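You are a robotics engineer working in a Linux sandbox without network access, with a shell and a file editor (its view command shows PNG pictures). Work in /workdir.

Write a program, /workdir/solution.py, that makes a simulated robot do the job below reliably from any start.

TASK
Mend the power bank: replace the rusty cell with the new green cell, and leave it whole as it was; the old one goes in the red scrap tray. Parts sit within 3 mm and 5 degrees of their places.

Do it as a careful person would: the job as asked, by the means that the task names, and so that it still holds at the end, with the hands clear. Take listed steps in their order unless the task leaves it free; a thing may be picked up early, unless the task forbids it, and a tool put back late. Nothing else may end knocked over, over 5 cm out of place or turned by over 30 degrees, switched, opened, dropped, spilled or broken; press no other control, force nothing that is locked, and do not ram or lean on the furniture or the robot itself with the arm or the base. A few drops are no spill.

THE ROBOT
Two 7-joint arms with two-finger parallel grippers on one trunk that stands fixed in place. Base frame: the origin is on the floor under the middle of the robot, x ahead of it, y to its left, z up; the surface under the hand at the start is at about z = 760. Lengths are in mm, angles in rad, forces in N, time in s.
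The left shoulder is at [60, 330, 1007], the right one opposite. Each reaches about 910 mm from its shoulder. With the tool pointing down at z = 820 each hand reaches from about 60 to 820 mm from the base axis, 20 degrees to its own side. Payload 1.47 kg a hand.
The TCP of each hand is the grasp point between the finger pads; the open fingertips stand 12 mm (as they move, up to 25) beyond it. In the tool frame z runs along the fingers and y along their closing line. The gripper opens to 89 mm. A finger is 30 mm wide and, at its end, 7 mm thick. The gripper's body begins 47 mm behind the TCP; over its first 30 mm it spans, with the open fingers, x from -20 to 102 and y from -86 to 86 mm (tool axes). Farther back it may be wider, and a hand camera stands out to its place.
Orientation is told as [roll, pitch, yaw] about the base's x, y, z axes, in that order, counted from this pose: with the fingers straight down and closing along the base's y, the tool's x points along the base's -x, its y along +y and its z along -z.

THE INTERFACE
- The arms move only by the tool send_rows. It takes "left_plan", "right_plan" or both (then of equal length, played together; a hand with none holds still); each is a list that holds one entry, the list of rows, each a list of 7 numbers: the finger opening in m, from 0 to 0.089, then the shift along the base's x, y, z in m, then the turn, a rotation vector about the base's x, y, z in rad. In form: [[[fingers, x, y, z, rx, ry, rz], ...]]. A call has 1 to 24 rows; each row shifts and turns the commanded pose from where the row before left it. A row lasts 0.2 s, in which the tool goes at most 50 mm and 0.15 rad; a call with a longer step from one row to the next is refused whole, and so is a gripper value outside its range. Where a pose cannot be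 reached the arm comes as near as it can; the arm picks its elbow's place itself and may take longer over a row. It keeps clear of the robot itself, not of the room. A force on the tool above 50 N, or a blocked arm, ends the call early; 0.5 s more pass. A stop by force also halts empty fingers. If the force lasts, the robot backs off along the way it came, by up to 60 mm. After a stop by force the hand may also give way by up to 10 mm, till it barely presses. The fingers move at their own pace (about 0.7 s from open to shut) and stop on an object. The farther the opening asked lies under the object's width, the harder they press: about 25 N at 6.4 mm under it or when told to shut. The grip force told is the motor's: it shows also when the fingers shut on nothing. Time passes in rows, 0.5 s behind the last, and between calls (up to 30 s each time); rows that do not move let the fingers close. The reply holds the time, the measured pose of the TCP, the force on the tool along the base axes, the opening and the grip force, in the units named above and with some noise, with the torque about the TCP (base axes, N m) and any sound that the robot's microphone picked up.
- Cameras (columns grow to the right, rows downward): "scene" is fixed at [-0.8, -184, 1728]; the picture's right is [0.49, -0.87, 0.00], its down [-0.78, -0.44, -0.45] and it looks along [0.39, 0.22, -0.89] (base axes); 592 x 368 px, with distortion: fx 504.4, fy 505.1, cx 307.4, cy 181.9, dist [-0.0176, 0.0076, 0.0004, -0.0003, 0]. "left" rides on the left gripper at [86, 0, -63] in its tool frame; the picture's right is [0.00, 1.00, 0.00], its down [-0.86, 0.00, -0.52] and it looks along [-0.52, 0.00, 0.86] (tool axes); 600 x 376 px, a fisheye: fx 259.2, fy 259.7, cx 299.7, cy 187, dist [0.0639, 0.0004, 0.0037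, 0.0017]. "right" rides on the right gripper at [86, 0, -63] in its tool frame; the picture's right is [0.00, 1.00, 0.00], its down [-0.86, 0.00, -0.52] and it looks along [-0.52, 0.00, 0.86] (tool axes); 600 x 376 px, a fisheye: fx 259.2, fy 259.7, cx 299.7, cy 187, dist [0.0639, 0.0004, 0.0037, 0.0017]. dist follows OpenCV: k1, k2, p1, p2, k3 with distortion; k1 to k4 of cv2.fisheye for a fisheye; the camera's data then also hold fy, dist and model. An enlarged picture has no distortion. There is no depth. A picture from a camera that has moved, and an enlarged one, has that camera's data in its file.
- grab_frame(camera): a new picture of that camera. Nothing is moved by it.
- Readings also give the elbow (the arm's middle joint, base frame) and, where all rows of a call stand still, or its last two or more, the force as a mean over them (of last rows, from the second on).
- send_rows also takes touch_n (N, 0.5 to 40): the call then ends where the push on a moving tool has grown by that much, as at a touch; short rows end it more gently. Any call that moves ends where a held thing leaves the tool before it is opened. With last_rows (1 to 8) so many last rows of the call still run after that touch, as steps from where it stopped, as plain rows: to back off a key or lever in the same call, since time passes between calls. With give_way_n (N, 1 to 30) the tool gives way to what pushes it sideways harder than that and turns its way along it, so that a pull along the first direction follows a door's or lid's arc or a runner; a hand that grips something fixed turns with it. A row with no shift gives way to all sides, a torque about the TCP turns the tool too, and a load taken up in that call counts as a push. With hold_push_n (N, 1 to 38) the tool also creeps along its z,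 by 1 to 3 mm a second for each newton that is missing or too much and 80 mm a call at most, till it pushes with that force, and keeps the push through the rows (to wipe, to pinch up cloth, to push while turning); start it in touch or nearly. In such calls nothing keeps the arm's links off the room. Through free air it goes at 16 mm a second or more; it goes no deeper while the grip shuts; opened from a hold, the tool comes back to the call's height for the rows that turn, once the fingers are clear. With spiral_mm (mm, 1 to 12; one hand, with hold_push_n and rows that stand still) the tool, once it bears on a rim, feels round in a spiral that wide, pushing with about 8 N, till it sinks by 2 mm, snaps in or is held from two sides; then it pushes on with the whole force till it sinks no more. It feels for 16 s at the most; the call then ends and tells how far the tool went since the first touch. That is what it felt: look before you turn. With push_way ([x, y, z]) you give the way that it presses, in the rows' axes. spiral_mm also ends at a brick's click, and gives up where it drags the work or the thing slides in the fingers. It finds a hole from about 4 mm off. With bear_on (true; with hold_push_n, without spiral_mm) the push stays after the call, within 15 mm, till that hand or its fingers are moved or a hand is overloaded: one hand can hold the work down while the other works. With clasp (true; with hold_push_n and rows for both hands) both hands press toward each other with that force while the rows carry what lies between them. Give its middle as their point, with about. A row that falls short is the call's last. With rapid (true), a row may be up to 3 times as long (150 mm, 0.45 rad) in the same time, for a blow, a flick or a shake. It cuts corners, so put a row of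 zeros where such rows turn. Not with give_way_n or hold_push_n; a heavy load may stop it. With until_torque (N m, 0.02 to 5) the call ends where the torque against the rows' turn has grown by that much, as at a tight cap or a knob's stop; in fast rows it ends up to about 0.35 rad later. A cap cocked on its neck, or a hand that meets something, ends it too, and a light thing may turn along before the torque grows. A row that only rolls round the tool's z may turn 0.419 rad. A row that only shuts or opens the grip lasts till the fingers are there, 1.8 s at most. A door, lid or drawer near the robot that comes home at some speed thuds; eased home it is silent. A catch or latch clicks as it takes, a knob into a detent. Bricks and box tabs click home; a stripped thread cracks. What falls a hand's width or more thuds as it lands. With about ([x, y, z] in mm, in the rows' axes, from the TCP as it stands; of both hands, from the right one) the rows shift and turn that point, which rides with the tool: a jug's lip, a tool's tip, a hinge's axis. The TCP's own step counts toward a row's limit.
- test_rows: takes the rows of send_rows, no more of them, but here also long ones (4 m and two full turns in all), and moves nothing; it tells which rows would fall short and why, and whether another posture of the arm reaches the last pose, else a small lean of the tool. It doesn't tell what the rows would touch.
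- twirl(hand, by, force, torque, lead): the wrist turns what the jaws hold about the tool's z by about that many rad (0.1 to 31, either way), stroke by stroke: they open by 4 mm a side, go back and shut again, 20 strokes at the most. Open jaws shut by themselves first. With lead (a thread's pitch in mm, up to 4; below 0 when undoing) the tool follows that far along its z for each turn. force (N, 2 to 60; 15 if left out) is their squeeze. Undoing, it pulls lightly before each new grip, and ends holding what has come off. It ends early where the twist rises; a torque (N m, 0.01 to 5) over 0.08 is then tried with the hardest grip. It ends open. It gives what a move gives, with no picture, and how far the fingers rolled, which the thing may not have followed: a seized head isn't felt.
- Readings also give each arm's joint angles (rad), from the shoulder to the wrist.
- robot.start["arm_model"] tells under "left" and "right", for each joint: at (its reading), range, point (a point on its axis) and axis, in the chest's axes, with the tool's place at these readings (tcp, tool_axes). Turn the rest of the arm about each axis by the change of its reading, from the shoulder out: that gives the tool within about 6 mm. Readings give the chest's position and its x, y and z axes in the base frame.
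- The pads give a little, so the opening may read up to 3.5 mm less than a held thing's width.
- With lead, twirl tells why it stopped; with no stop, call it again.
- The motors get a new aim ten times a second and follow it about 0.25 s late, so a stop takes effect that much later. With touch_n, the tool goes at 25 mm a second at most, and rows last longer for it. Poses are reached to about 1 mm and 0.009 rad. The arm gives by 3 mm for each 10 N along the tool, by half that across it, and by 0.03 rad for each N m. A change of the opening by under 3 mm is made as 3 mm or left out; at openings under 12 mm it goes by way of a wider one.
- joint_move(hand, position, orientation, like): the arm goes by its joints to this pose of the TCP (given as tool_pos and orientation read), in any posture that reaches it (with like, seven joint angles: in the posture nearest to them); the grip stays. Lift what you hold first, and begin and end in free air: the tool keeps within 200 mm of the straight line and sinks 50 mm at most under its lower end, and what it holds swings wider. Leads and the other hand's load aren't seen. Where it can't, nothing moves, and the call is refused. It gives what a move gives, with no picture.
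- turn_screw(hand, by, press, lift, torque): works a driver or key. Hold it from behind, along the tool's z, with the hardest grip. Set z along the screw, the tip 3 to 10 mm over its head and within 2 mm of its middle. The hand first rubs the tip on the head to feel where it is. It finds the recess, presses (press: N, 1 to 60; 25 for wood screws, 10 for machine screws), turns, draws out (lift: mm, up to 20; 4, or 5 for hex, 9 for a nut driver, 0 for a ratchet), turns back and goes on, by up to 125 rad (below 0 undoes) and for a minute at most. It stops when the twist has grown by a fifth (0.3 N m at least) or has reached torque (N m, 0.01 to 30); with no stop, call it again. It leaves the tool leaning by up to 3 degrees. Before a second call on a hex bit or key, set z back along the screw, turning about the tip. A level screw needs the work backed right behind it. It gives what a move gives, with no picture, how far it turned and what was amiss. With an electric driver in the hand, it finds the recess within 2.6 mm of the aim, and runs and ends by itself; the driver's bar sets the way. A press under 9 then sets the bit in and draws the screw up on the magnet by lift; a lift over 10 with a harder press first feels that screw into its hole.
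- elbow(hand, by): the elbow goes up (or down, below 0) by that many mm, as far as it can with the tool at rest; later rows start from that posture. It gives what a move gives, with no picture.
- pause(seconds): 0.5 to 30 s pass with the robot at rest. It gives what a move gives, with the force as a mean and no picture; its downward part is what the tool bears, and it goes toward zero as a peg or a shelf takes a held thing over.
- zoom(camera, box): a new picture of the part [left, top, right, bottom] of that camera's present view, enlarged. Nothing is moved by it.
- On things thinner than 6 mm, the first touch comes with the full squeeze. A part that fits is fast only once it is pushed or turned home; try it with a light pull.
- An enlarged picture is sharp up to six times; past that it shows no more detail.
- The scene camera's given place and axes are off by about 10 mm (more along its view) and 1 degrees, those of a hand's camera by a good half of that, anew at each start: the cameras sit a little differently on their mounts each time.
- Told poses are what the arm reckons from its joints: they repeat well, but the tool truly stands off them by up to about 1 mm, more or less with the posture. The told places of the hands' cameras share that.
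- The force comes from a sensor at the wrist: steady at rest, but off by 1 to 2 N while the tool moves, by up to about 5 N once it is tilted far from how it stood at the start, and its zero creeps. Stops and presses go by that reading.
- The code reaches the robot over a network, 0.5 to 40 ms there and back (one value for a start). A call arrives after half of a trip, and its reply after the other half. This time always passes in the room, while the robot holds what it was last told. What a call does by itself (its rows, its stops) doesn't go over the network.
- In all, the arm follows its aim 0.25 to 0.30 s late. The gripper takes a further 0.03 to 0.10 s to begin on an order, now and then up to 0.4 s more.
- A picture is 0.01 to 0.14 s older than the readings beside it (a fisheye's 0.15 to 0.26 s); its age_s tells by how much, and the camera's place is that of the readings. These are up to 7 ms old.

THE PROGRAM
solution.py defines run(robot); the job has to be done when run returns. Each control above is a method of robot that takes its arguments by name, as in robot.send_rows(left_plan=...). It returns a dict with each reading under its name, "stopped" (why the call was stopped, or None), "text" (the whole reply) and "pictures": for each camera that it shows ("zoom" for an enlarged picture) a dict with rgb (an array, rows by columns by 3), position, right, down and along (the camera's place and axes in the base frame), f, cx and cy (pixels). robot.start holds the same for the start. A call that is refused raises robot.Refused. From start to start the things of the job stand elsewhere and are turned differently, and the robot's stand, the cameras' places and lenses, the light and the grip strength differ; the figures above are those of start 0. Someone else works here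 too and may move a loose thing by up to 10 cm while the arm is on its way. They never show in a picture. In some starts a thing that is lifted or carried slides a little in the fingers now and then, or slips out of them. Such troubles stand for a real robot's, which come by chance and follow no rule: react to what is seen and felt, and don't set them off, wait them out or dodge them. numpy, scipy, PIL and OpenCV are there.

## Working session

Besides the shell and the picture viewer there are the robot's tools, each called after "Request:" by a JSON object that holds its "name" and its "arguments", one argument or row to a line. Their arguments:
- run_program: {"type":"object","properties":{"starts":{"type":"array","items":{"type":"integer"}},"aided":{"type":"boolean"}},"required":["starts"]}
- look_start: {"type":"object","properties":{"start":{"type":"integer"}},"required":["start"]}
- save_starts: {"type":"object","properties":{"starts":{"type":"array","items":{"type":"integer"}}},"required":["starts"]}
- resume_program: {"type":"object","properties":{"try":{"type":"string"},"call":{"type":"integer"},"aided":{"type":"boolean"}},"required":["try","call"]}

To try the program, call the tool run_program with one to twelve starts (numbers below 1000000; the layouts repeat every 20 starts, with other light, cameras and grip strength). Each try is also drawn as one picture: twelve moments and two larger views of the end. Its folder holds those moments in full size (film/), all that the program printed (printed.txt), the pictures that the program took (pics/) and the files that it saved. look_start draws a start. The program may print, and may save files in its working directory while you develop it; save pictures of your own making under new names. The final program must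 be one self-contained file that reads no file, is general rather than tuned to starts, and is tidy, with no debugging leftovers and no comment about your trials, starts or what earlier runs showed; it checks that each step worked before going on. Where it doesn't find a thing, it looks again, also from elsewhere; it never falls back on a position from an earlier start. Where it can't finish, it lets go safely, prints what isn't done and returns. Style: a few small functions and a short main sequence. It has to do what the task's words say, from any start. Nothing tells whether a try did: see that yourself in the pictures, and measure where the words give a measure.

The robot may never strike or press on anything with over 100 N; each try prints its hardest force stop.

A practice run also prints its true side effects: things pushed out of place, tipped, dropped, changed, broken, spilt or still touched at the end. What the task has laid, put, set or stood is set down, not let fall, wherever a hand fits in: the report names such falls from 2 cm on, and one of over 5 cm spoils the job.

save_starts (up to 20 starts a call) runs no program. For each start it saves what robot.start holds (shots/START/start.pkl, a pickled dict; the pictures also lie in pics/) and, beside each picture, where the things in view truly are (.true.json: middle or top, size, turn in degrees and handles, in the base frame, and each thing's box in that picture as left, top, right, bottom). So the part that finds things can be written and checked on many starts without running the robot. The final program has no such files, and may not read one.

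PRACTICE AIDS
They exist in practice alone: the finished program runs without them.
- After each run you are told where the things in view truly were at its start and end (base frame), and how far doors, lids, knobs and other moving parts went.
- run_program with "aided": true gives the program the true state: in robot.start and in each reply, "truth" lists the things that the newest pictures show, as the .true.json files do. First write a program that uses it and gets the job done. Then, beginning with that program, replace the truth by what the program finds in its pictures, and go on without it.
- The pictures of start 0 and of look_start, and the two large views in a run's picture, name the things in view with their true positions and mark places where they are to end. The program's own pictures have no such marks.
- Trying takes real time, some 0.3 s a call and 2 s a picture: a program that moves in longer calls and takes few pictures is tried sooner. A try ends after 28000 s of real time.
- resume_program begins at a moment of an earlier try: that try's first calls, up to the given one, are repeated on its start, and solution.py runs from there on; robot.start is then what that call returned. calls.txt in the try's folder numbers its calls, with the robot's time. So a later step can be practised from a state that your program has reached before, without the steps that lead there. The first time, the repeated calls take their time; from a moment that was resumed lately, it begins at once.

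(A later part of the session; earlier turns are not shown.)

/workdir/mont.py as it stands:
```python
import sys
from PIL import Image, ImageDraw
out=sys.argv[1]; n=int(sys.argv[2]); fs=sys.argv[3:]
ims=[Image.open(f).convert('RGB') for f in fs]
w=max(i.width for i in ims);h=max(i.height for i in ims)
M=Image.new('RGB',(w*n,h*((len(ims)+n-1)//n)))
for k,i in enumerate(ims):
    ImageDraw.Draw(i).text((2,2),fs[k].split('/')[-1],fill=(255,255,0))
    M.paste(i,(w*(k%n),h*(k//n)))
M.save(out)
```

View /workdir/pics/m.png

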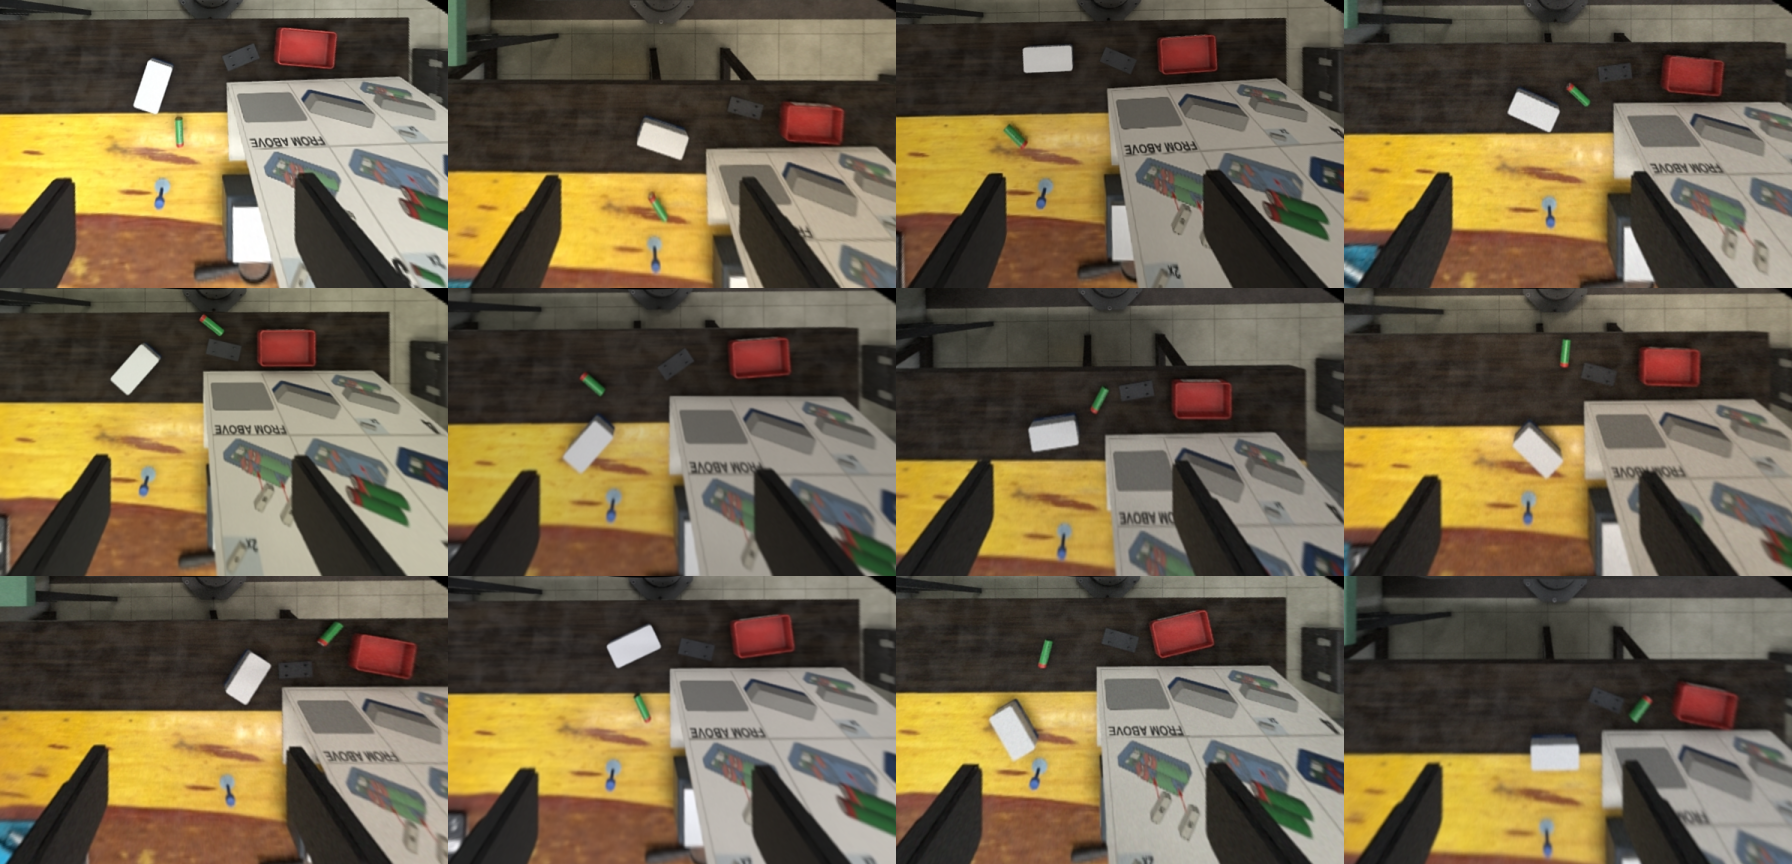

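```bash
cd /workdir && ls && ls dev && cat dev/base.py && cat dev/vis.py
```

```text
__pycache__
dev
mont.py
pics
runs
shots
solution.py
start0
tab.py
base.py
e1.py
e2.py
e3.py
e4.py
e5.py
e6.py
e7.py
e8.py
lib.py
mk.sh
t0.py
t1.py
t2.py
vis.py
import cv2
import numpy as np
from scipy.ndimage import gaussian_filter1d
from scipy.optimize import least_squares
from scipy.spatial import ConvexHull
from scipy.spatial.transform import Rotation

TABLE = 760.0
TURN = 2 * np.pi


def frame(x=0.0, y=0.0, z=0.0, yaw=0.0, pitch=0.0, roll=0.0):
    f = np.eye(4)
    f[:3, :3] = Rotation.from_euler("xyz", [roll, pitch, yaw]).as_matrix()
    f[:3, 3] = x, y, z
    return f


def carry(f, points):
    return np.asarray(points, float) @ f[:3, :3].T + f[:3, 3]


def heading(f):
    return np.arctan2(-f[0, 1], f[1, 1])


def wrap(angle):
    return (angle + np.pi) % TURN - np.pi


def tip(opening):
    return np.interp(opening, [0, 18, 30, 45, 58, 70, 89], [24.5, 25.2, 24.9, 23.3, 21.4, 18.8, 12])


class Hand:
    def __init__(self, robot, side):
        self.robot, self.side, self.reply = robot, side, robot.start
        self.sign = 1 if side == "left" else -1
        self.opening = 88.0
        self.heard = ""

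    def read(self, name):
        return np.array(self.reply[f"{self.side}_{name}"], float)

    @property
    def pose(self):
        return frame(*self.read("tool_pos"), *self.read("orientation")[::-1])

    def bearing(self, f):
        return np.arctan2(f[1, 3] - 330 * self.sign, f[0, 3] - 60)

    def twist(self, f):
        return (heading(f) - self.bearing(f)) % TURN

    def turn_to(self, goal):
        now = np.pi + self.sign * self.read("joint angles")[6]
        rough = self.twist(goal) - now + self.bearing(goal) - self.bearing(self.pose)
        return rough + wrap(heading(goal) - heading(self.pose) - rough)

    def play(self, steps, **options):
        rows = [[self.opening / 1000, *map(float, step)] for step in steps]
        self.heard = ""
        for first in range(0, len(rows), 24):
            self.reply = self.robot.send_rows(**{f"{self.side}_plan": [rows[first:first + 24]]}, **options)
            self.heard += " ".join(line for line in self.reply["text"].splitlines() if line.startswith("heard"))
            if self.reply["stopped"]:
                break
        return self.reply["stopped"]

    def move(self, goal, step=35.0, turn=None, **options):
        start = self.pose
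        turn = wrap(heading(goal) - heading(start)) if turn is None else turn
        lean = [Rotation.from_matrix((frame(yaw=-heading(f)) @ f)[:3, :3]) for f in (start, goal)]
        tilt = (lean[1] * lean[0].inv()).as_rotvec()
        shift = goal[:3, 3] - start[:3, 3]
        n = int(max(np.linalg.norm(shift) / step, (abs(turn) + np.linalg.norm(tilt)) / 0.14)) + 1
        way = [Rotation.from_rotvec([0, 0, heading(start) + turn * t]) * Rotation.from_rotvec(tilt * t) * lean[0]
               for t in np.linspace(0, 1, n + 1)]
        return self.play([[*shift / n / 1000, *(b * a.inv()).as_rotvec()] for a, b in zip(way, way[1:])], **options)

    def swing(self, goal, **options):
        return self.move(goal, turn=self.turn_to(goal), **options)

    def fingers(self, opening):
        self.opening = opening
        self.play(np.zeros((1, 6)))
        return float(self.read("opening"))


def camera_frame(picture):
    f = np.eye(4)
    f[:3, :3] = Rotation.from_matrix(np.c_[picture["right"], picture["down"], picture["along"]]).as_matrix()
    f[:3, 3] = picture["position"]
    return f


def pixels(picture, rays):
    """Pixel coordinates of directions given in the camera's axes."""
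    x, y, z = np.moveaxis(rays, -1, 0)
    if picture.get("model") == "fisheye":
        radius = np.hypot(x, y) + 1e-9
        angle = np.arctan2(radius, z)
        scale = angle * np.polyval([*picture["dist"][::-1], 1], angle ** 2) / radius
    else:
        scale = 1 / np.maximum(z, 1e-6)
    return np.stack([picture["f"] * x * scale + picture["cx"],
                     picture.get("fy", picture["f"]) * y * scale + picture["cy"]], -1).astype(np.float32)


def slab(length, width, radius, *heights):
    arcs = [(np.sign(np.cos(a + 1e-6 * s)) * (length / 2 - radius) + radius * np.cos(a),
             np.sign(np.sin(a + 1e-6 * s)) * (width / 2 - radius) + radius * np.sin(a))
            for a in np.arange(24) * TURN / 24 for s in (-1, 1)]
    return np.array([(x, y, z) for x, y in arcs for z in heights])


def rod(length, radius):
    return np.array([(s * (length / 2 - cut), r * np.cos(a), radius + r * np.sin(a)) for s in (-1, 1)
                     for cut, r in ((0, radius - 1), (1, radius)) for a in np.arange(32) * TURN / 32])


def pale(rgb):
    return (np.maximum(1.3 * rgb.min(-1) - 0.3 * rgb.max(-1), 0) / 200) ** 2


def blue(rgb):
    return 2 * (rgb[..., 2] - rgb[..., :2].max(-1)) / (rgb.max(-1) + 40)


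def green(rgb):
    return 2 * (rgb[..., 1] - rgb[..., ::2].max(-1)) / (rgb.max(-1) + 40)


def red(rgb):
    return 1.5 * (rgb[..., 0] - rgb[..., 1:].max(-1)) / (rgb.max(-1) + 40)


def green_or_red(rgb):
    return np.maximum(green(rgb), red(rgb))


def sample(picture, camera, points):
    """Colours at a grid of points in the base frame."""
    rgb = picture["rgb"].astype(np.float32)
    return cv2.remap(rgb, pixels(picture, carry(np.linalg.inv(camera), points)), None, cv2.INTER_LINEAR)


def tangents(picture, camera, points, colour, reach):
    """Planes through the camera that graze a convex thing, sought within reach of where its outline should be."""
    local = carry(np.linalg.inv(camera), points)
    depth = local[:, 2].mean()
    flat = local[:, :2] / local[:, 2:] * depth
    hull = flat[ConvexHull(flat).vertices]
    sides = np.roll(hull, -1, 0) - hull
    lengths = np.linalg.norm(sides, axis=1)
    walk = (np.arange(160) + 0.5) / 160 * lengths.sum()
    side = np.searchsorted(np.cumsum(lengths), walk)
    along = sides[side] / lengths[side, None]
    spots = hull[side] + along * (walk - np.cumsum(lengths)[side] + lengths[side])[:, None]
    out = along[:, ::-1] * [1, -1]
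    offsets = np.linspace(-reach, reach, 121)
    blur = max(0.8 * depth / picture["f"], 0.15)
    profile = 0
    for slide in (-1.5 * blur, 0, 1.5 * blur):
        grid = (spots + slide * along)[:, None] + offsets[:, None] * out[:, None]
        at = pixels(picture, np.dstack([grid, np.full(grid.shape[:2], depth)]))
        profile = profile + cv2.remap(picture["rgb"].astype(np.float32), at, None, cv2.INTER_LINEAR,
                                      borderMode=cv2.BORDER_REPLICATE) / 3
    fall = -gaussian_filter1d(colour(profile), blur / (reach / 60), order=1, mode="nearest") * blur / (reach / 60)
    best = fall.argmax(1)
    found = (fall.max(1) > 0.025) & (best > 0) & (best < 120)
    planes = np.c_[out, -((spots * out).sum(1) + offsets[best]) / depth][found]
    return planes / np.linalg.norm(planes, axis=1, keepdims=True)


def gaps(planes, camera, points):
    return (carry(np.linalg.inv(camera), points) @ planes.T).max(0)


def fit(picture, camera, shape, colour, pose, free=(0, 1, 3), reaches=(8, 4, 2)):
    """Pose that lays a shape's outline on the picture, and the share of the outline that agrees."""
    def moved(values):
        change = np.zeros(6)
        change[list(free)] = values
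        return pose @ frame(*change[:3], *change[3:] / 50)

    for reach in reaches:
        planes = tangents(picture, camera, carry(pose, shape), colour, reach)
        if len(planes) < 30:
            return pose, 0.0
        best = least_squares(lambda v: gaps(planes, camera, carry(moved(v), shape)), np.zeros(len(free)),
                             loss="cauchy", f_scale=reach / 6)
        pose = moved(best.x)
    pixel = np.linalg.norm(pose[:3, 3] - camera[:3, 3]) / picture["f"]
    return pose, np.sum(np.abs(best.fun) < 0.6 + pixel) / 160


def plan_view(picture, camera, z):
    x, y = np.mgrid[180:900:1.5, -620:500:1.5]
    return sample(picture, camera, np.dstack([x, y, np.full_like(x, z)])), np.dstack([x, y]).astype(np.float32)


def blobs(mask, places):
    count, labels, stats, _ = cv2.connectedComponentsWithStats(mask.astype(np.uint8))
    order = sorted(range(1, count), key=lambda k: -stats[k, 4])
    return [places[labels == k] for k in order if stats[k, 4] > 60]


def guesses(picture, camera, shape, colour, z):
    size, top = np.ptp(shape, axis=0), shape[:, 2].mean()
    rgb, places = plan_view(picture, camera, z + top)
    strength = cv2.GaussianBlur(colour(rgb), (0, 0), 0.8)
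    for level in (0.25, 0.45, 0.7, 1.1, 0.12):
        for blob in blobs(strength > level, places):
            (x, y), (a, b), angle = cv2.minAreaRect(blob)
            extra = np.array([max(a, b), min(a, b)]) - np.sort(size[:2])[::-1]
            if np.all((extra > -8) & (extra < 8 + size[2])):
                yield frame(x, y, z, np.radians(angle + 90 * ((a > b) != (size[0] > size[1]))))
```

```bash
cd /workdir && cat dev/t1.py && echo ------- && cat dev/t2.py && echo ------- && cat dev/e8.py && echo ------ && cat dev/e7.py && cat dev/mk.sh
```

```text
import glob,pickle,sys
exec(open('dev/base.py').read()); exec(open('dev/vis.py').read())
np.set_printoptions(precision=2,suppress=True,linewidth=200)
S=np.r_[slab(112,58,20.4,6),slab(110.8,56.8,21,5.4)]
def overlay(p,cam,pts,pl):
    im=p['rgb'].copy(); loc=carry(np.linalg.inv(cam),pts)
    uv=pixels(p,loc); cv2.polylines(im,[cv2.convexHull((uv*16).astype(np.int32))],True,(255,0,0),1,cv2.LINE_AA,4)
    return im
ims=[]
for f in sorted(glob.glob('runs/01[12]*/data.pkl')):
  D=pickle.load(open(f,'rb')); c=D['T']['power bank lid']; F=frame(*c['centre'][:2],770,np.radians(c['yaw']))
  V=[p for t,p,_ in D['pics'] if t=='lidz']; H=[h for t,p,h in D['pics'] if t=='lidz']
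  poses=[fit(p,camera_frame(p),S,pale,F,free=(0,1,2,3),reaches=(12,8,4,2)) for p in V]
  PL0=[tangents(p,camera_frame(p),carry(q[0],S),pale,2) for p,q in zip(V,poses)]
  m0=np.linalg.inv(H[0])@camera_frame(V[0]); m0[:3,3]=[-86,0,63]
  for mode in (0,1):
    C=[camera_frame(p) if mode==0 else h@m0 for p,h in zip(V,H)]
    x=np.zeros(9); PL=PL0
    def res(x):
        M=frame(*x[:3],*x[3:6]/100); G=F@frame(x[6],x[7],0,x[8]/50)
        return np.concatenate([gaps(pl,c@M,carry(G,S)) for c,pl in zip(C,PL)])
    for it,reach in enumerate((4,2,1.5)):
        r=least_squares(res,x,loss='cauchy',f_scale=1.5/(1+2*it)); x=r.x
        M=frame(*x[:3],*x[3:6]/100); G=F@frame(x[6],x[7],0,x[8]/50)
        PL=[tangents(p,c@M,carry(G,S),pale,reach) for p,c in zip(V,C)]
    print(f[5:17],mode,'cam',x[:6],'lid',x[6:9],'med',np.median(abs(r.fun)).round(3),(abs(r.fun)<.5).sum())
  if '31' in f or '25' in f: ims+=[cv2.resize(overlay(p,c@M,carry(G,S),None),(450,450),interpolation=cv2.INTER_AREA) for p,c in zip(V,C)]
cv2.imwrite('pics/m.png',np.vstack([np.hstack(ims[:4]),np.hstack(ims[4:])])[...,::-1])
-------
import glob,pickle,sys,time
exec(open('dev/base.py').read()); exec(open('dev/vis.py').read())
np.set_printoptions(precision=2,suppress=True,linewidth=200)
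K={'power bank lid':(slab(111.2,57.2,5.6,31),pale),'green cell':(rod(64.5,9.1),green_or_red),'red scrap tray':(slab(130,85,10,24),red)}
ims=[]
for f in sorted(glob.glob('runs/01[12]*/data.pkl')):
    D=pickle.load(open(f,'rb')); p=D['pics'][0][1]; cam=camera_frame(p); print(f[5:17],end=' ')
    for n,(S,col) in K.items():
        c=D['T'][n]; R=[]
        t=time.time()
        for g in guesses(p,cam,S,col,760):
            q,s=fit(p,cam,S,col,g); R.append((round(float(s),2),int(np.linalg.norm(q[:2,3]-c['centre'][:2]))))
        print(n[-4:],R,end=' ')
    rgb,pl=plan_view(p,cam,760); tx=D['T']['red scrap tray']['centre'][0]
    out=[]
    for lev in (0.12,0.2,0.3):
        b=blobs((pale(rgb)>lev)&(pl[...,0]>tx),pl)[0]
        foot=np.median([b[b[:,1]==y,0].min() for y in np.unique(b[:,1])]); edge=b[b[:,0]<foot+30,1].min()
        c=D['T']['leaflet']['centre']; out.append((int(foot-c[0]+96),int(edge-c[1]+210)))
    print(out)
    ims.append(cv2.resize(rgb.astype(np.uint8),None,fx=.6,fy=.6,interpolation=cv2.INTER_AREA))
cv2.imwrite('pics/m.png',np.vstack([np.hstack(ims[i:i+4]) for i in (0,4,8)])[...,::-1])
-------
import pickle
def truth_of(robot):
    T={}
    for t in robot.start['truth']:
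        if 'centre' in t: T[t['name']]=t
    return T
def run(robot):
    A,B=Hand(robot,'right'),Hand(robot,'left'); T=truth_of(robot); D={'T':T,'pics':[]}
    def snap(tag,at=None,half=0):
        p=robot.grab_frame(camera='right')['pictures']['right']; D['pics'].append((tag,p,A.pose))
        if at is not None:
            c=np.linalg.inv(camera_frame(p)); uv=pixels(p,carry(c,at))
            box=[*(uv.min(0)-10),*(uv.max(0)+10)]
            box=[int(np.clip(v,0,m)) for v,m in zip(box,(599,375,599,375))]
            D['pics'].append((tag+'z',robot.zoom(camera='right',box=box)['pictures']['zoom'],A.pose))
    p=B.pose; B.move(frame(320,p[1,3]+60,1100)); B.swing(frame(280,480,1100,yaw=np.pi))
    A.swing(frame(330,-200,1100,yaw=-0.3)); A.swing(frame(330,-140,1100,yaw=0))
    snap('survey')
    c=T['power bank lid']; yaw=np.radians(c['yaw'])%np.pi; F=frame(*c['centre'][:2],791,yaw)
    corners=carry(F,[[x,y,z] for x in(-60,60) for y in(-33,33) for z in (0,-31)])
    for a,h in ((np.pi/2,220),(np.pi/2,100),(np.pi,130),(-np.pi/2+.2,130)):
        G=frame(*c['centre'][:2],791,a)
        if a<0: G=frame(*c['centre'][:2],791,a)
        g=G@frame(10 if a!=np.pi/2 else -10,0,h)
        A.swing(g); snap('lid',corners)
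    A.move(frame(z=150)@A.pose)
    c=T['green cell']; F=frame(*c['centre'][:2],760,np.radians(c['yaw']))
    corners=carry(F,[[x,y,z] for x in(-40,40) for y in(-20,20) for z in (0,18)])
    F=min([F,F@frame(yaw=np.pi)],key=lambda f:np.sin(-heading(f))*0+abs(A.twist(f)-np.pi))
    g=F@frame(30,0,290); A.swing(g); snap('cell',corners)
    pickle.dump(D,open('data.pkl','wb'))
------
def run(robot):
    b=Bot(robot); A,B='right','left'
    b.grip[B]=0
    yaw=np.radians(87); u=np.array([np.cos(yaw),np.sin(yaw),0]); v=np.array([-u[1],u[0],0]); Z=np.array([0,0,1.])
    C=np.array([461,-158,869.3])
    def truth():
        b.grab(A)
        for t in b.last['truth']:
            if 'cell' in t['name'] or 'bank' in t['name']:
                if 'centre' in t: print('      ',t['name'],t['centre'],t['yaw'],t['tilt'])
    for k,du in enumerate((-6,36)):
        P=C+du*u+Z*(19+22.8)
        b.move(A,P+25*Z,down(yaw),g=60); b.move(A,P,step=3,touch_n=3); b.show(A,'at')
        b.fingers(A,0); b.show(A,'grip')
        for i in range(12):
            r=b.send(A,[[0,0,0,0.001,0,0,0]]+[[0]*7]*2); b.show(A,'pull')
            if 'pop' in r['text']: break
        b.rel(A,30*Z); truth()
        b.move(A,[380,-280-40*k,930]); b.move(A,[380,-280-40*k,795]); b.rel(A,[0,0,-20],step=2,touch_n=2); b.show(A)
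        b.fingers(A,60); b.move(A,[380,-280-40*k,960])
    b.move(A,C+Z*65-u*20); zoom_at(b,A,C+15*u,45); zoom_at(b,B,C,90)
    b.move(A,C+Z*80+u*80); zoom_at(b,A,C+15*u,55)
    P=C+15*u+14.5*v+Z*(10+25.2)
    b.move(A,P+30*Z,g=22); b.fingers(A,22); b.grab(A); zoom_at(b,B,C,90); b.move(A,P,step=3,touch_n=3); b.show(A,'at'); zoom_at(b,B,C,90)
    b.fingers(A,0); b.show(A,'grip')
    for i in range(12):
        r=b.send(A,[[0,0,0,0.001,0,0,0]]+[[0]*7]*2); b.show(A,'pull')
        if 'pop' in r['text']: break
    b.rel(A,30*Z); truth();zoom_at(b,B,C,90)
#!/bin/bash
cat "$@" > /workdir/solution.py
```

```bash
cd /workdir && cat dev/lib.py && cat dev/e6.py && ls runs && ls runs/010_start2 runs/010_start2/pics && cat runs/010_start2/printed.txt | head -80
```

```text
import numpy as np, cv2
from scipy.spatial.transform import Rotation as Rot
R0=np.diag([-1.,1,-1])
def Rz(a): return Rot.from_rotvec([0,0,a]).as_matrix()
def down(yaw): return Rz(yaw)@R0
class Bot:
    def __init__(s,robot):
        s.r=robot; s.last=dict(robot.start); s.grip={h:min(89,robot.start[h+'_opening']) for h in('left','right')}
        s.T={}; s.note(robot.start)
    def note(s,r):
        for k,v in r.items():
            if k!='pictures': s.last[k]=v
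        for t in r.get('truth') or []:
            if 'centre' in t: s.T[t['name']]=t
        return r
    def pos(s,h): return np.array(s.last[h+'_tool_pos'],float)
    def rot(s,h): return Rot.from_euler('xyz',s.last[h+'_orientation']).as_matrix()@R0
    def show(s,h,tag=''):
        L=s.last
        snd=[l for l in L['text'].split('\n') if not l.startswith(('left_','right_','chest','time','left joints allow','right joints allow'))]
        print(tag,h,'t',L['time'],L[h+'_tool_pos'],L[h+'_orientation'],'F',L[h+'_force'],'M',L[h+'_moment'],'op',L[h+'_opening'],L[h+'_grip_force'],'j7',L[h+'_joint angles'][6],snd)
    def send(s,h,rows,**k):
        for i in range(0,len(rows),24):
            r=s.note(s.r.send_rows(**{h+'_plan':[[[float(x) for x in w] for w in rows[i:i+24]]]},**k))
            if r['stopped']: break
        return r
    def move(s,h,p=None,R=None,g=None,step=40,rs=0.14,spin=None,**k):
        if g is not None: s.grip[h]=g
        d=np.zeros(3) if p is None else np.array(p,float)-s.pos(h)
        w=np.zeros(3) if R is None else Rot.from_matrix(R@s.rot(h).T).as_rotvec()
        if spin is not None: w=np.array([0,0,spin])
        n=max(1,int(np.ceil(max(np.linalg.norm(d)/step,np.linalg.norm(w)/rs))))
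        return s.send(h,[[s.grip[h]/1000,*(d/1000/n),*(w/n)]]*n,**k)
    def rel(s,h,d,**k): return s.move(h,s.pos(h)+np.array(d,float),**k)
    def fingers(s,h,g,n=1):
        s.grip[h]=g
        return s.send(h,[[g/1000,0,0,0,0,0,0]]*n)
    def grab(s,c): return s.note(s.r.grab_frame(camera=c))['pictures'][c]
    def zoom(s,c,box): return s.note(s.r.zoom(camera=c,box=[int(x) for x in box]))['pictures']['zoom']
def project(cam,P):
    P=np.atleast_2d(P)-cam['position']
    x,y,z=P@cam['right'],P@cam['down'],P@cam['along']
    if cam.get('model')=='fisheye':
        r=np.hypot(x,y)+1e-9; t=np.arctan2(r,z); k=cam['dist']
        td=t*(1+k[0]*t**2+k[1]*t**4+k[2]*t**6+k[3]*t**8); u,v=td*x/r,td*y/r
    else: u,v=x/z,y/z
    return np.c_[cam['f']*u+cam['cx'],cam.get('fy',cam['f'])*v+cam['cy']]
def zoom_at(b,c,P,half):
    cam=b.grab(c); u,v=project(cam,P)[0]
    return b.zoom(c,[u-half*1.6,v-half,u+half*1.6,v+half])
def wrap(a): return (a+np.pi)%(2*np.pi)-np.pi
def yaw_of(R): M=R@R0; return np.arctan2(M[1,0],M[0,0])
def azim(h,p):
    s=1 if h=='left' else -1
    return np.arctan2(p[1]-330*s,p[0]-60)
def j7_at(b,h,p,turn):
    s=1 if h=='left' else -1
    return b.last[h+'_joint angles'][6]+s*(turn-(azim(h,p)-azim(h,b.pos(h))))
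def goto(b,h,p,yaw,g=None,**k):
    t=wrap(yaw-yaw_of(b.rot(h)))
    t=min([t,t-2*np.pi,t+2*np.pi],key=lambda t:abs(j7_at(b,h,p,t)))
    if abs(t)>0.5: b.move(h,p,spin=t,g=g,rs=0.14,**k)
    return b.move(h,p,down(yaw),g=g,**k)
def lean(yaw,t): return Rz(yaw)@Rot.from_rotvec([0,-t,0]).as_matrix()@R0
def run(robot):
    b=Bot(robot); A,B='right','left'
    b.grip[A]=b.grip[B]=0
    R=b.rot(A); yaw=yaw_of(R); u=np.array([np.cos(yaw),np.sin(yaw),0]); v=np.array([-u[1],u[0],0]); Z=np.array([0,0,1.])
    b.move(A,[462,-330,940]); b.move(A,[462,-330,795]); b.rel(A,[0,0,-20],step=2,touch_n=2); b.show(A)
    b.fingers(A,75); b.move(A,[462,-330,960])
    C=np.array([461,-158,883.])
    def truth():
        for t in b.last['truth']:
            if 'cell' in t['name'] or 'bank' in t['name']:
                if 'centre' in t: print({k:x for k,x in t.items() if k!='box'})
    b.move(A,C+Z*75-u*20); b.grab(A); truth(); zoom_at(b,A,C,70)
    b.move(A,C+Z*50-u*20); b.grab(A); zoom_at(b,A,C-30*u,40);  zoom_at(b,A,C+20*u,40)
    b.grab(B); zoom_at(b,B,C,90)
002_start18
003_start2
004_start2
005_start2
006_start2
007_start2
008_start2
009_start2
010_start2
011_start0
011_start4
011_start9
012_start21
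012_start23
012_start25
012_start28
012_start31
012_start34
012_start35
012_start37
012_start38
runs/010_start2:
calls.txt
film
film.png
pics
printed.txt
solution.py

runs/010_start2/pics:
068_right.json
068_right.png
088_right.json
088_right.png
096_right.json
096_right.png
097_zoom.json
097_zoom.png
098_left.json
098_left.png
099_zoom.json
099_zoom.png
102_right.json
102_right.png
103_zoom.json
103_zoom.png
106_right.json
106_right.png
107_left.json
107_left.png
108_zoom.json
108_zoom.png
110_left.json
110_left.png
111_zoom.json
111_zoom.png
129_right.json
129_right.png
130_left.json
130_left.png
131_zoom.json
131_zoom.png
at right t 70.4 [460.2, -164.3, 911.4] [-0.002, 0.0, 1.518] F [0.1, 0.0, -0.3] M [0.0, 0.02, 0.0] op 60.0 0.1 j7 2.033 []
grip right t 71.9 [460.1, -164.3, 911.5] [0.0, 0.002, 1.518] F [0.0, -0.2, 0.2] M [0.04, 0.0, -0.01] op 48.8 28.0 j7 2.033 []
pull right t 73.0 [460.1, -164.3, 911.9] [-0.002, 0.002, 1.518] F [0.4, -0.3, 0.0] M [0.05, 0.04, -0.01] op 48.8 27.4 j7 2.033 []
pull right t 74.2 [460.1, -164.6, 912.5] [-0.002, 0.002, 1.518] F [0.9, -0.3, -2.1] M [0.03, 0.05, -0.01] op 48.8 28.0 j7 2.035 []
pull right t 75.3 [460.2, -164.6, 913.3] [-0.002, 0.002, 1.518] F [0.7, -0.5, -3.1] M [0.02, 0.01, -0.02] op 48.8 27.5 j7 2.035 []
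pull right t 76.5 [460.6, -164.4, 916.2] [-0.002, 0.0, 1.518] F [0.3, 0.2, -0.2] M [-0.04, 0.05, 0.0] op 48.8 27.3 j7 2.035 ['heard: pop']
       power bank case [461.0, -158.0, 883.0] -93.0 0
       green cell [572.0, -263.0, 769.0] -76.0 36
       green cell [475.0, -144.0, 881.0] -93.0 4
       cell clip [463.0, -122.0, 894.0] -93.0 0
       cell clip [460.0, -164.0, 928.0] -93.0 0
       power bank lid [462.0, -335.0, 770.0] -93.0 0
       rusty cell [447.0, -142.0, 881.0] -93.0 3
       cell rest [457.0, -8.0, 766.0] -98.0 0
 right t 82.2 [380.4, -280.2, 783.4] [0.003, 0.002, 1.52] F [0.0, -0.2, 0.1] M [0.02, 0.0, -0.01] op 48.8 27.4 j7 1.855 ["stopped in row 8 (right hand): the force on the tool changed by as much as was asked; the commanded pose now lies on the row's line, as far along as the tool got"]
at right t 90.1 [461.9, -121.3, 910.8] [0.003, 0.0, 1.52] F [0.2, -0.1, -0.2] M [0.02, 0.03, 0.0] op 59.5 0.1 j7 2.096 []
grip right t 91.8 [462.4, -121.2, 910.8] [0.003, 0.0, 1.52] F [1.0, 0.5, 0.1] M [0.0, 0.04, 0.0] op 48.8 28.4 j7 2.094 []
pull right t 93.0 [462.5, -121.2, 911.3] [0.003, 0.0, 1.52] F [1.0, 0.5, -0.7] M [-0.01, 0.0, 0.0] op 48.8 27.4 j7 2.094 []
pull right t 94.1 [462.3, -121.1, 911.3] [0.003, 0.0, 1.52] F [0.7, 0.3, -1.5] M [0.01, -0.01, -0.01] op 48.8 28.0 j7 2.094 []
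pull right t 95.2 [462.6, -121.3, 912.3] [0.003, 0.0, 1.52] F [0.9, 0.2, -3.4] M [0.0, -0.01, -0.01] op 48.8 27.8 j7 2.096 []
pull right t 96.4 [462.8, -121.3, 913.3] [0.003, 0.0, 1.52] F [1.2, -0.2, -6.2] M [0.0, -0.05, -0.01] op 48.8 27.7 j7 2.096 []
pull right t 97.5 [462.9, -121.3, 913.4] [0.003, 0.0, 1.52] F [1.2, -0.4, -5.9] M [0.02, -0.05, 0.0] op 48.8 27.7 j7 2.096 []
pull right t 98.7 [462.3, -120.5, 917.0] [0.003, 0.0, 1.52] F [0.0, -0.2, -0.3] M [0.02, 0.01, -0.01] op 48.8 27.8 j7 2.098 ['heard: pop']
       power bank case [460.0, -158.0, 882.0] -93.0 0
       green cell [572.0, -263.0, 769.0] -76.0 36
       green cell [475.0, -144.0, 881.0] -93.0 6
       cell clip [462.0, -123.0, 930.0] -93.0 0
       cell clip [379.0, -280.0, 763.0] -93.0 0
       power bank lid [462.0, -335.0, 770.0] -93.0 0
       rusty cell [446.0, -142.0, 881.0] -93.0 4
       cell rest [457.0, -8.0, 766.0] -98.0 0
 right t 105.0 [380.5, -319.5, 783.3] [0.003, 0.0, 1.52] F [0.0, -0.3, 0.3] M [0.04, 0.02, -0.01] op 48.8 28.2 j7 1.754 ["stopped in row 8 (right hand): the force on the tool changed by as much as was asked; the commanded pose now lies on the row's line, as far along as the tool got"]
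at right t 116.3 [448.3, -141.7, 905.6] [0.002, 0.0, 1.52] F [-0.5, -0.9, 2.5] M [0.1, -0.04, -0.01] op 21.6 0.0 j7 2.082 []
grip right t 117.3 [447.2, -142.1, 905.1] [0.002, 0.0, 1.52] F [-0.5, 0.1, 1.8] M [-0.03, 0.04, 0.0] op 17.9 27.3 j7 2.084 []
pull right t 118.5 [447.6, -141.9, 905.5] [0.002, 0.0, 1.52] F [-1.7, -0.5, 0.8] M [0.1, 0.0, -0.04] op 17.6 27.6 j7 2.084 []
pull right t 119.6 [447.3, -142.0, 906.0] [0.002, 0.0, 1.52] F [-1.4, -0.2, -0.9] M [0.03, -0.01, 0.02] op 17.6 28.2 j7 2.084 []
pull right t 120.8 [447.5, -142.6, 907.0] [0.002, 0.0, 1.52] F [-1.5, 0.3, -0.7] M [0.05, 0.05, -0.02] op 17.6 28.0 j7 2.082 []
pull right t 121.9 [447.8, -142.6, 908.1] [0.003, 0.0, 1.52] F [-2.1, -0.5, -0.9] M [0.07, 0.06, -0.02] op 17.6 28.0 j7 2.082 []
pull right t 123.1 [447.5, -142.8, 909.0] [0.002, 0.0, 1.52] F [-1.9, -0.6, -0.8] M [0.09, 0.02, -0.04] op 17.6 27.8 j7 2.084 []
pull right t 124.2 [448.0, -142.2, 910.5] [0.003, 0.0, 1.52] F [-2.6, -0.4, -0.8] M [0.07, 0.03, -0.05] op 17.6 27.5 j7 2.084 []
pull right t 125.4 [447.5, -142.2, 911.1] [0.002, 0.0, 1.52] F [-1.5, -0.3, -1.0] M [0.05, 0.06, -0.04] op 17.6 28.0 j7 2.086 []
pull right t 126.5 [447.4, -142.4, 912.1] [0.002, 0.0, 1.52] F [-0.9, -0.2, -0.9] M [0.04, 0.03, -0.02] op 17.6 27.0 j7 2.086 []
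pull right t 127.7 [447.9, -142.0, 913.3] [0.002, 0.0, 1.52] F [-2.0, -1.0, -0.7] M [0.1, 0.04, 0.05] op 17.6 27.8 j7 2.086 []
pull right t 128.8 [447.4, -141.9, 914.1] [0.002, 0.0, 1.52] F [-1.8, -0.4, -1.1] M [0.07, -0.01, -0.04] op 17.6 27.7 j7 2.086 []
pull right t 129.9 [447.5, -142.6, 915.8] [0.002, 0.0, 1.52] F [-0.9, -0.3, -1.4] M [0.05, 0.04, -0.04] op 17.6 27.3 j7 2.086 []
pull right t 131.1 [447.3, -142.8, 916.7] [0.002, 0.0, 1.52] F [-0.6, -0.3, -0.8] M [0.04, 0.02, -0.03] op 17.6 27.4 j7 2.087 []
       power bank case [460.0, -158.0, 882.0] -93.0 0
       green cell [572.0, -263.0, 769.0] -76.0 36
       green cell [475.0, -144.0, 881.0] -93.0 9
       cell clip [379.0, -321.0, 763.0] -93.0 0
       cell clip [379.0, -280.0, 763.0] -93.0 0
       power bank lid [462.0, -335.0, 770.0] -93.0 0
       rusty cell [447.0, -143.0, 922.0] -93.0 6
       cell rest [457.0, -8.0, 766.0] -98.0 0
```

View /workdir/start0/pics/000_scene.png

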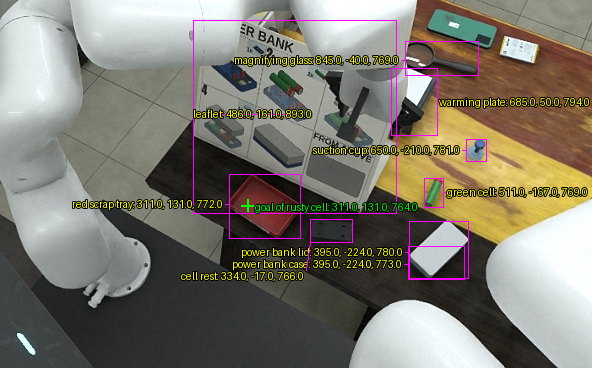

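View /workdir/runs/010_start2/film.png

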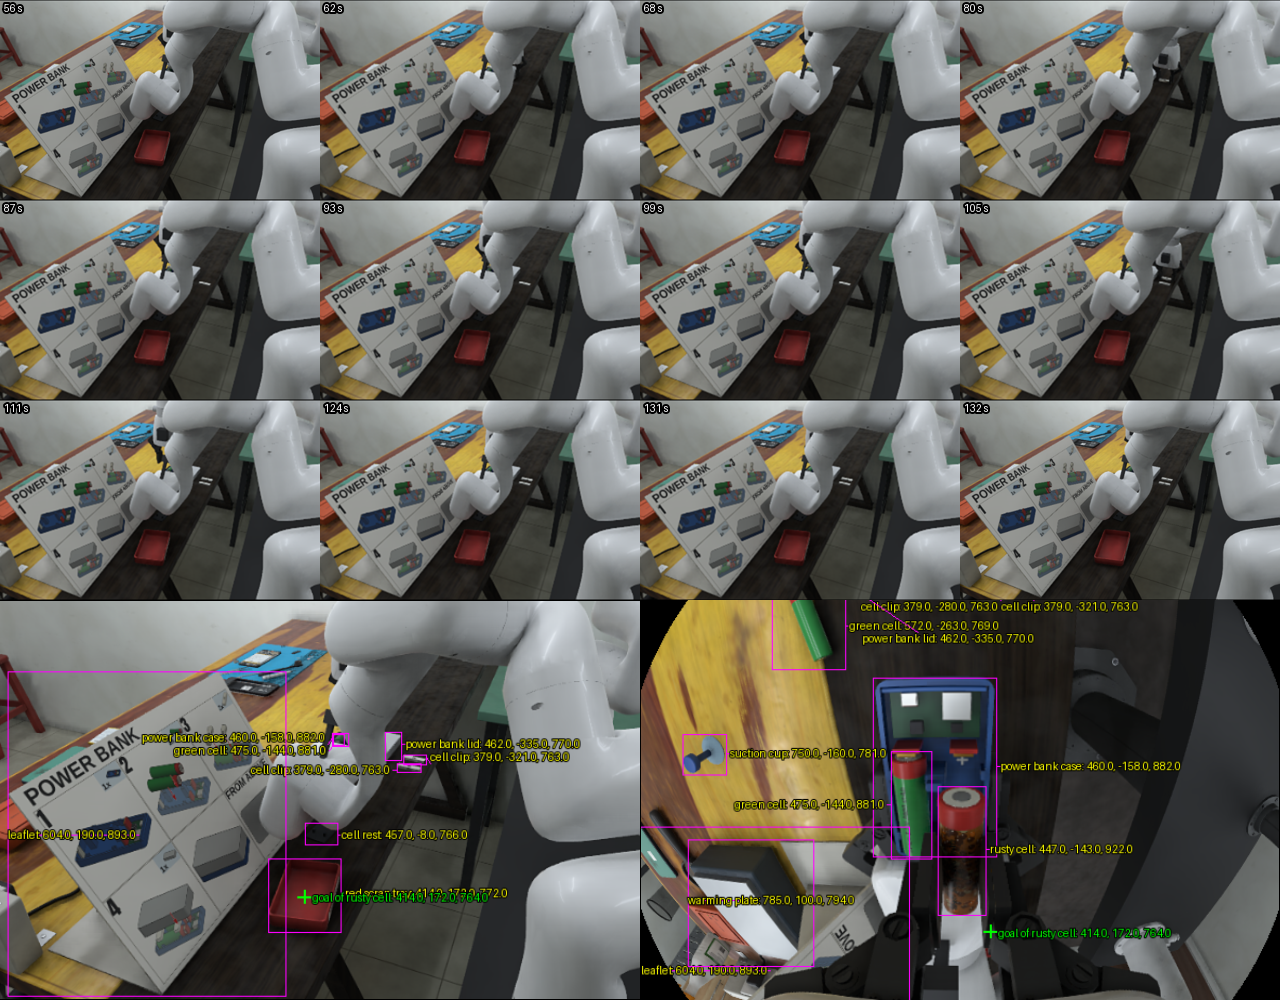

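```bash
cd /workdir && ls runs/009_start2/pics runs/008_start2/pics pics | head -80; python3 mont.py pics/m.png 3 runs/009_start2/pics/*zoom.png runs/010_start2/pics/097_zoom.png runs/010_start2/pics/103_zoom.png
```

```text
pics:
m.png
scenes0.png
scenes1.png

runs/008_start2/pics:
000_left.json
000_left.png
000_right.json
000_right.png
000_scene.json
000_scene.png
016_left.json
016_left.png
020_scene.json
020_scene.png
021_right.json
021_right.png
022_left.json
022_left.png
023_scene.json
023_scene.png
024_zoom.json
024_zoom.png
045_scene.json
045_scene.png
046_right.json
046_right.png
047_left.json
047_left.png
048_scene.json
048_scene.png
049_zoom.json
049_zoom.png

runs/009_start2/pics:
053_right.json
053_right.png
054_right.json
054_right.png
055_zoom.json
055_zoom.png
057_right.json
057_right.png
058_right.json
058_right.png
059_zoom.json
059_zoom.png
060_right.json
060_right.png
061_zoom.json
061_zoom.png
062_left.json
062_left.png
063_left.json
063_left.png
064_zoom.json
064_zoom.png
```

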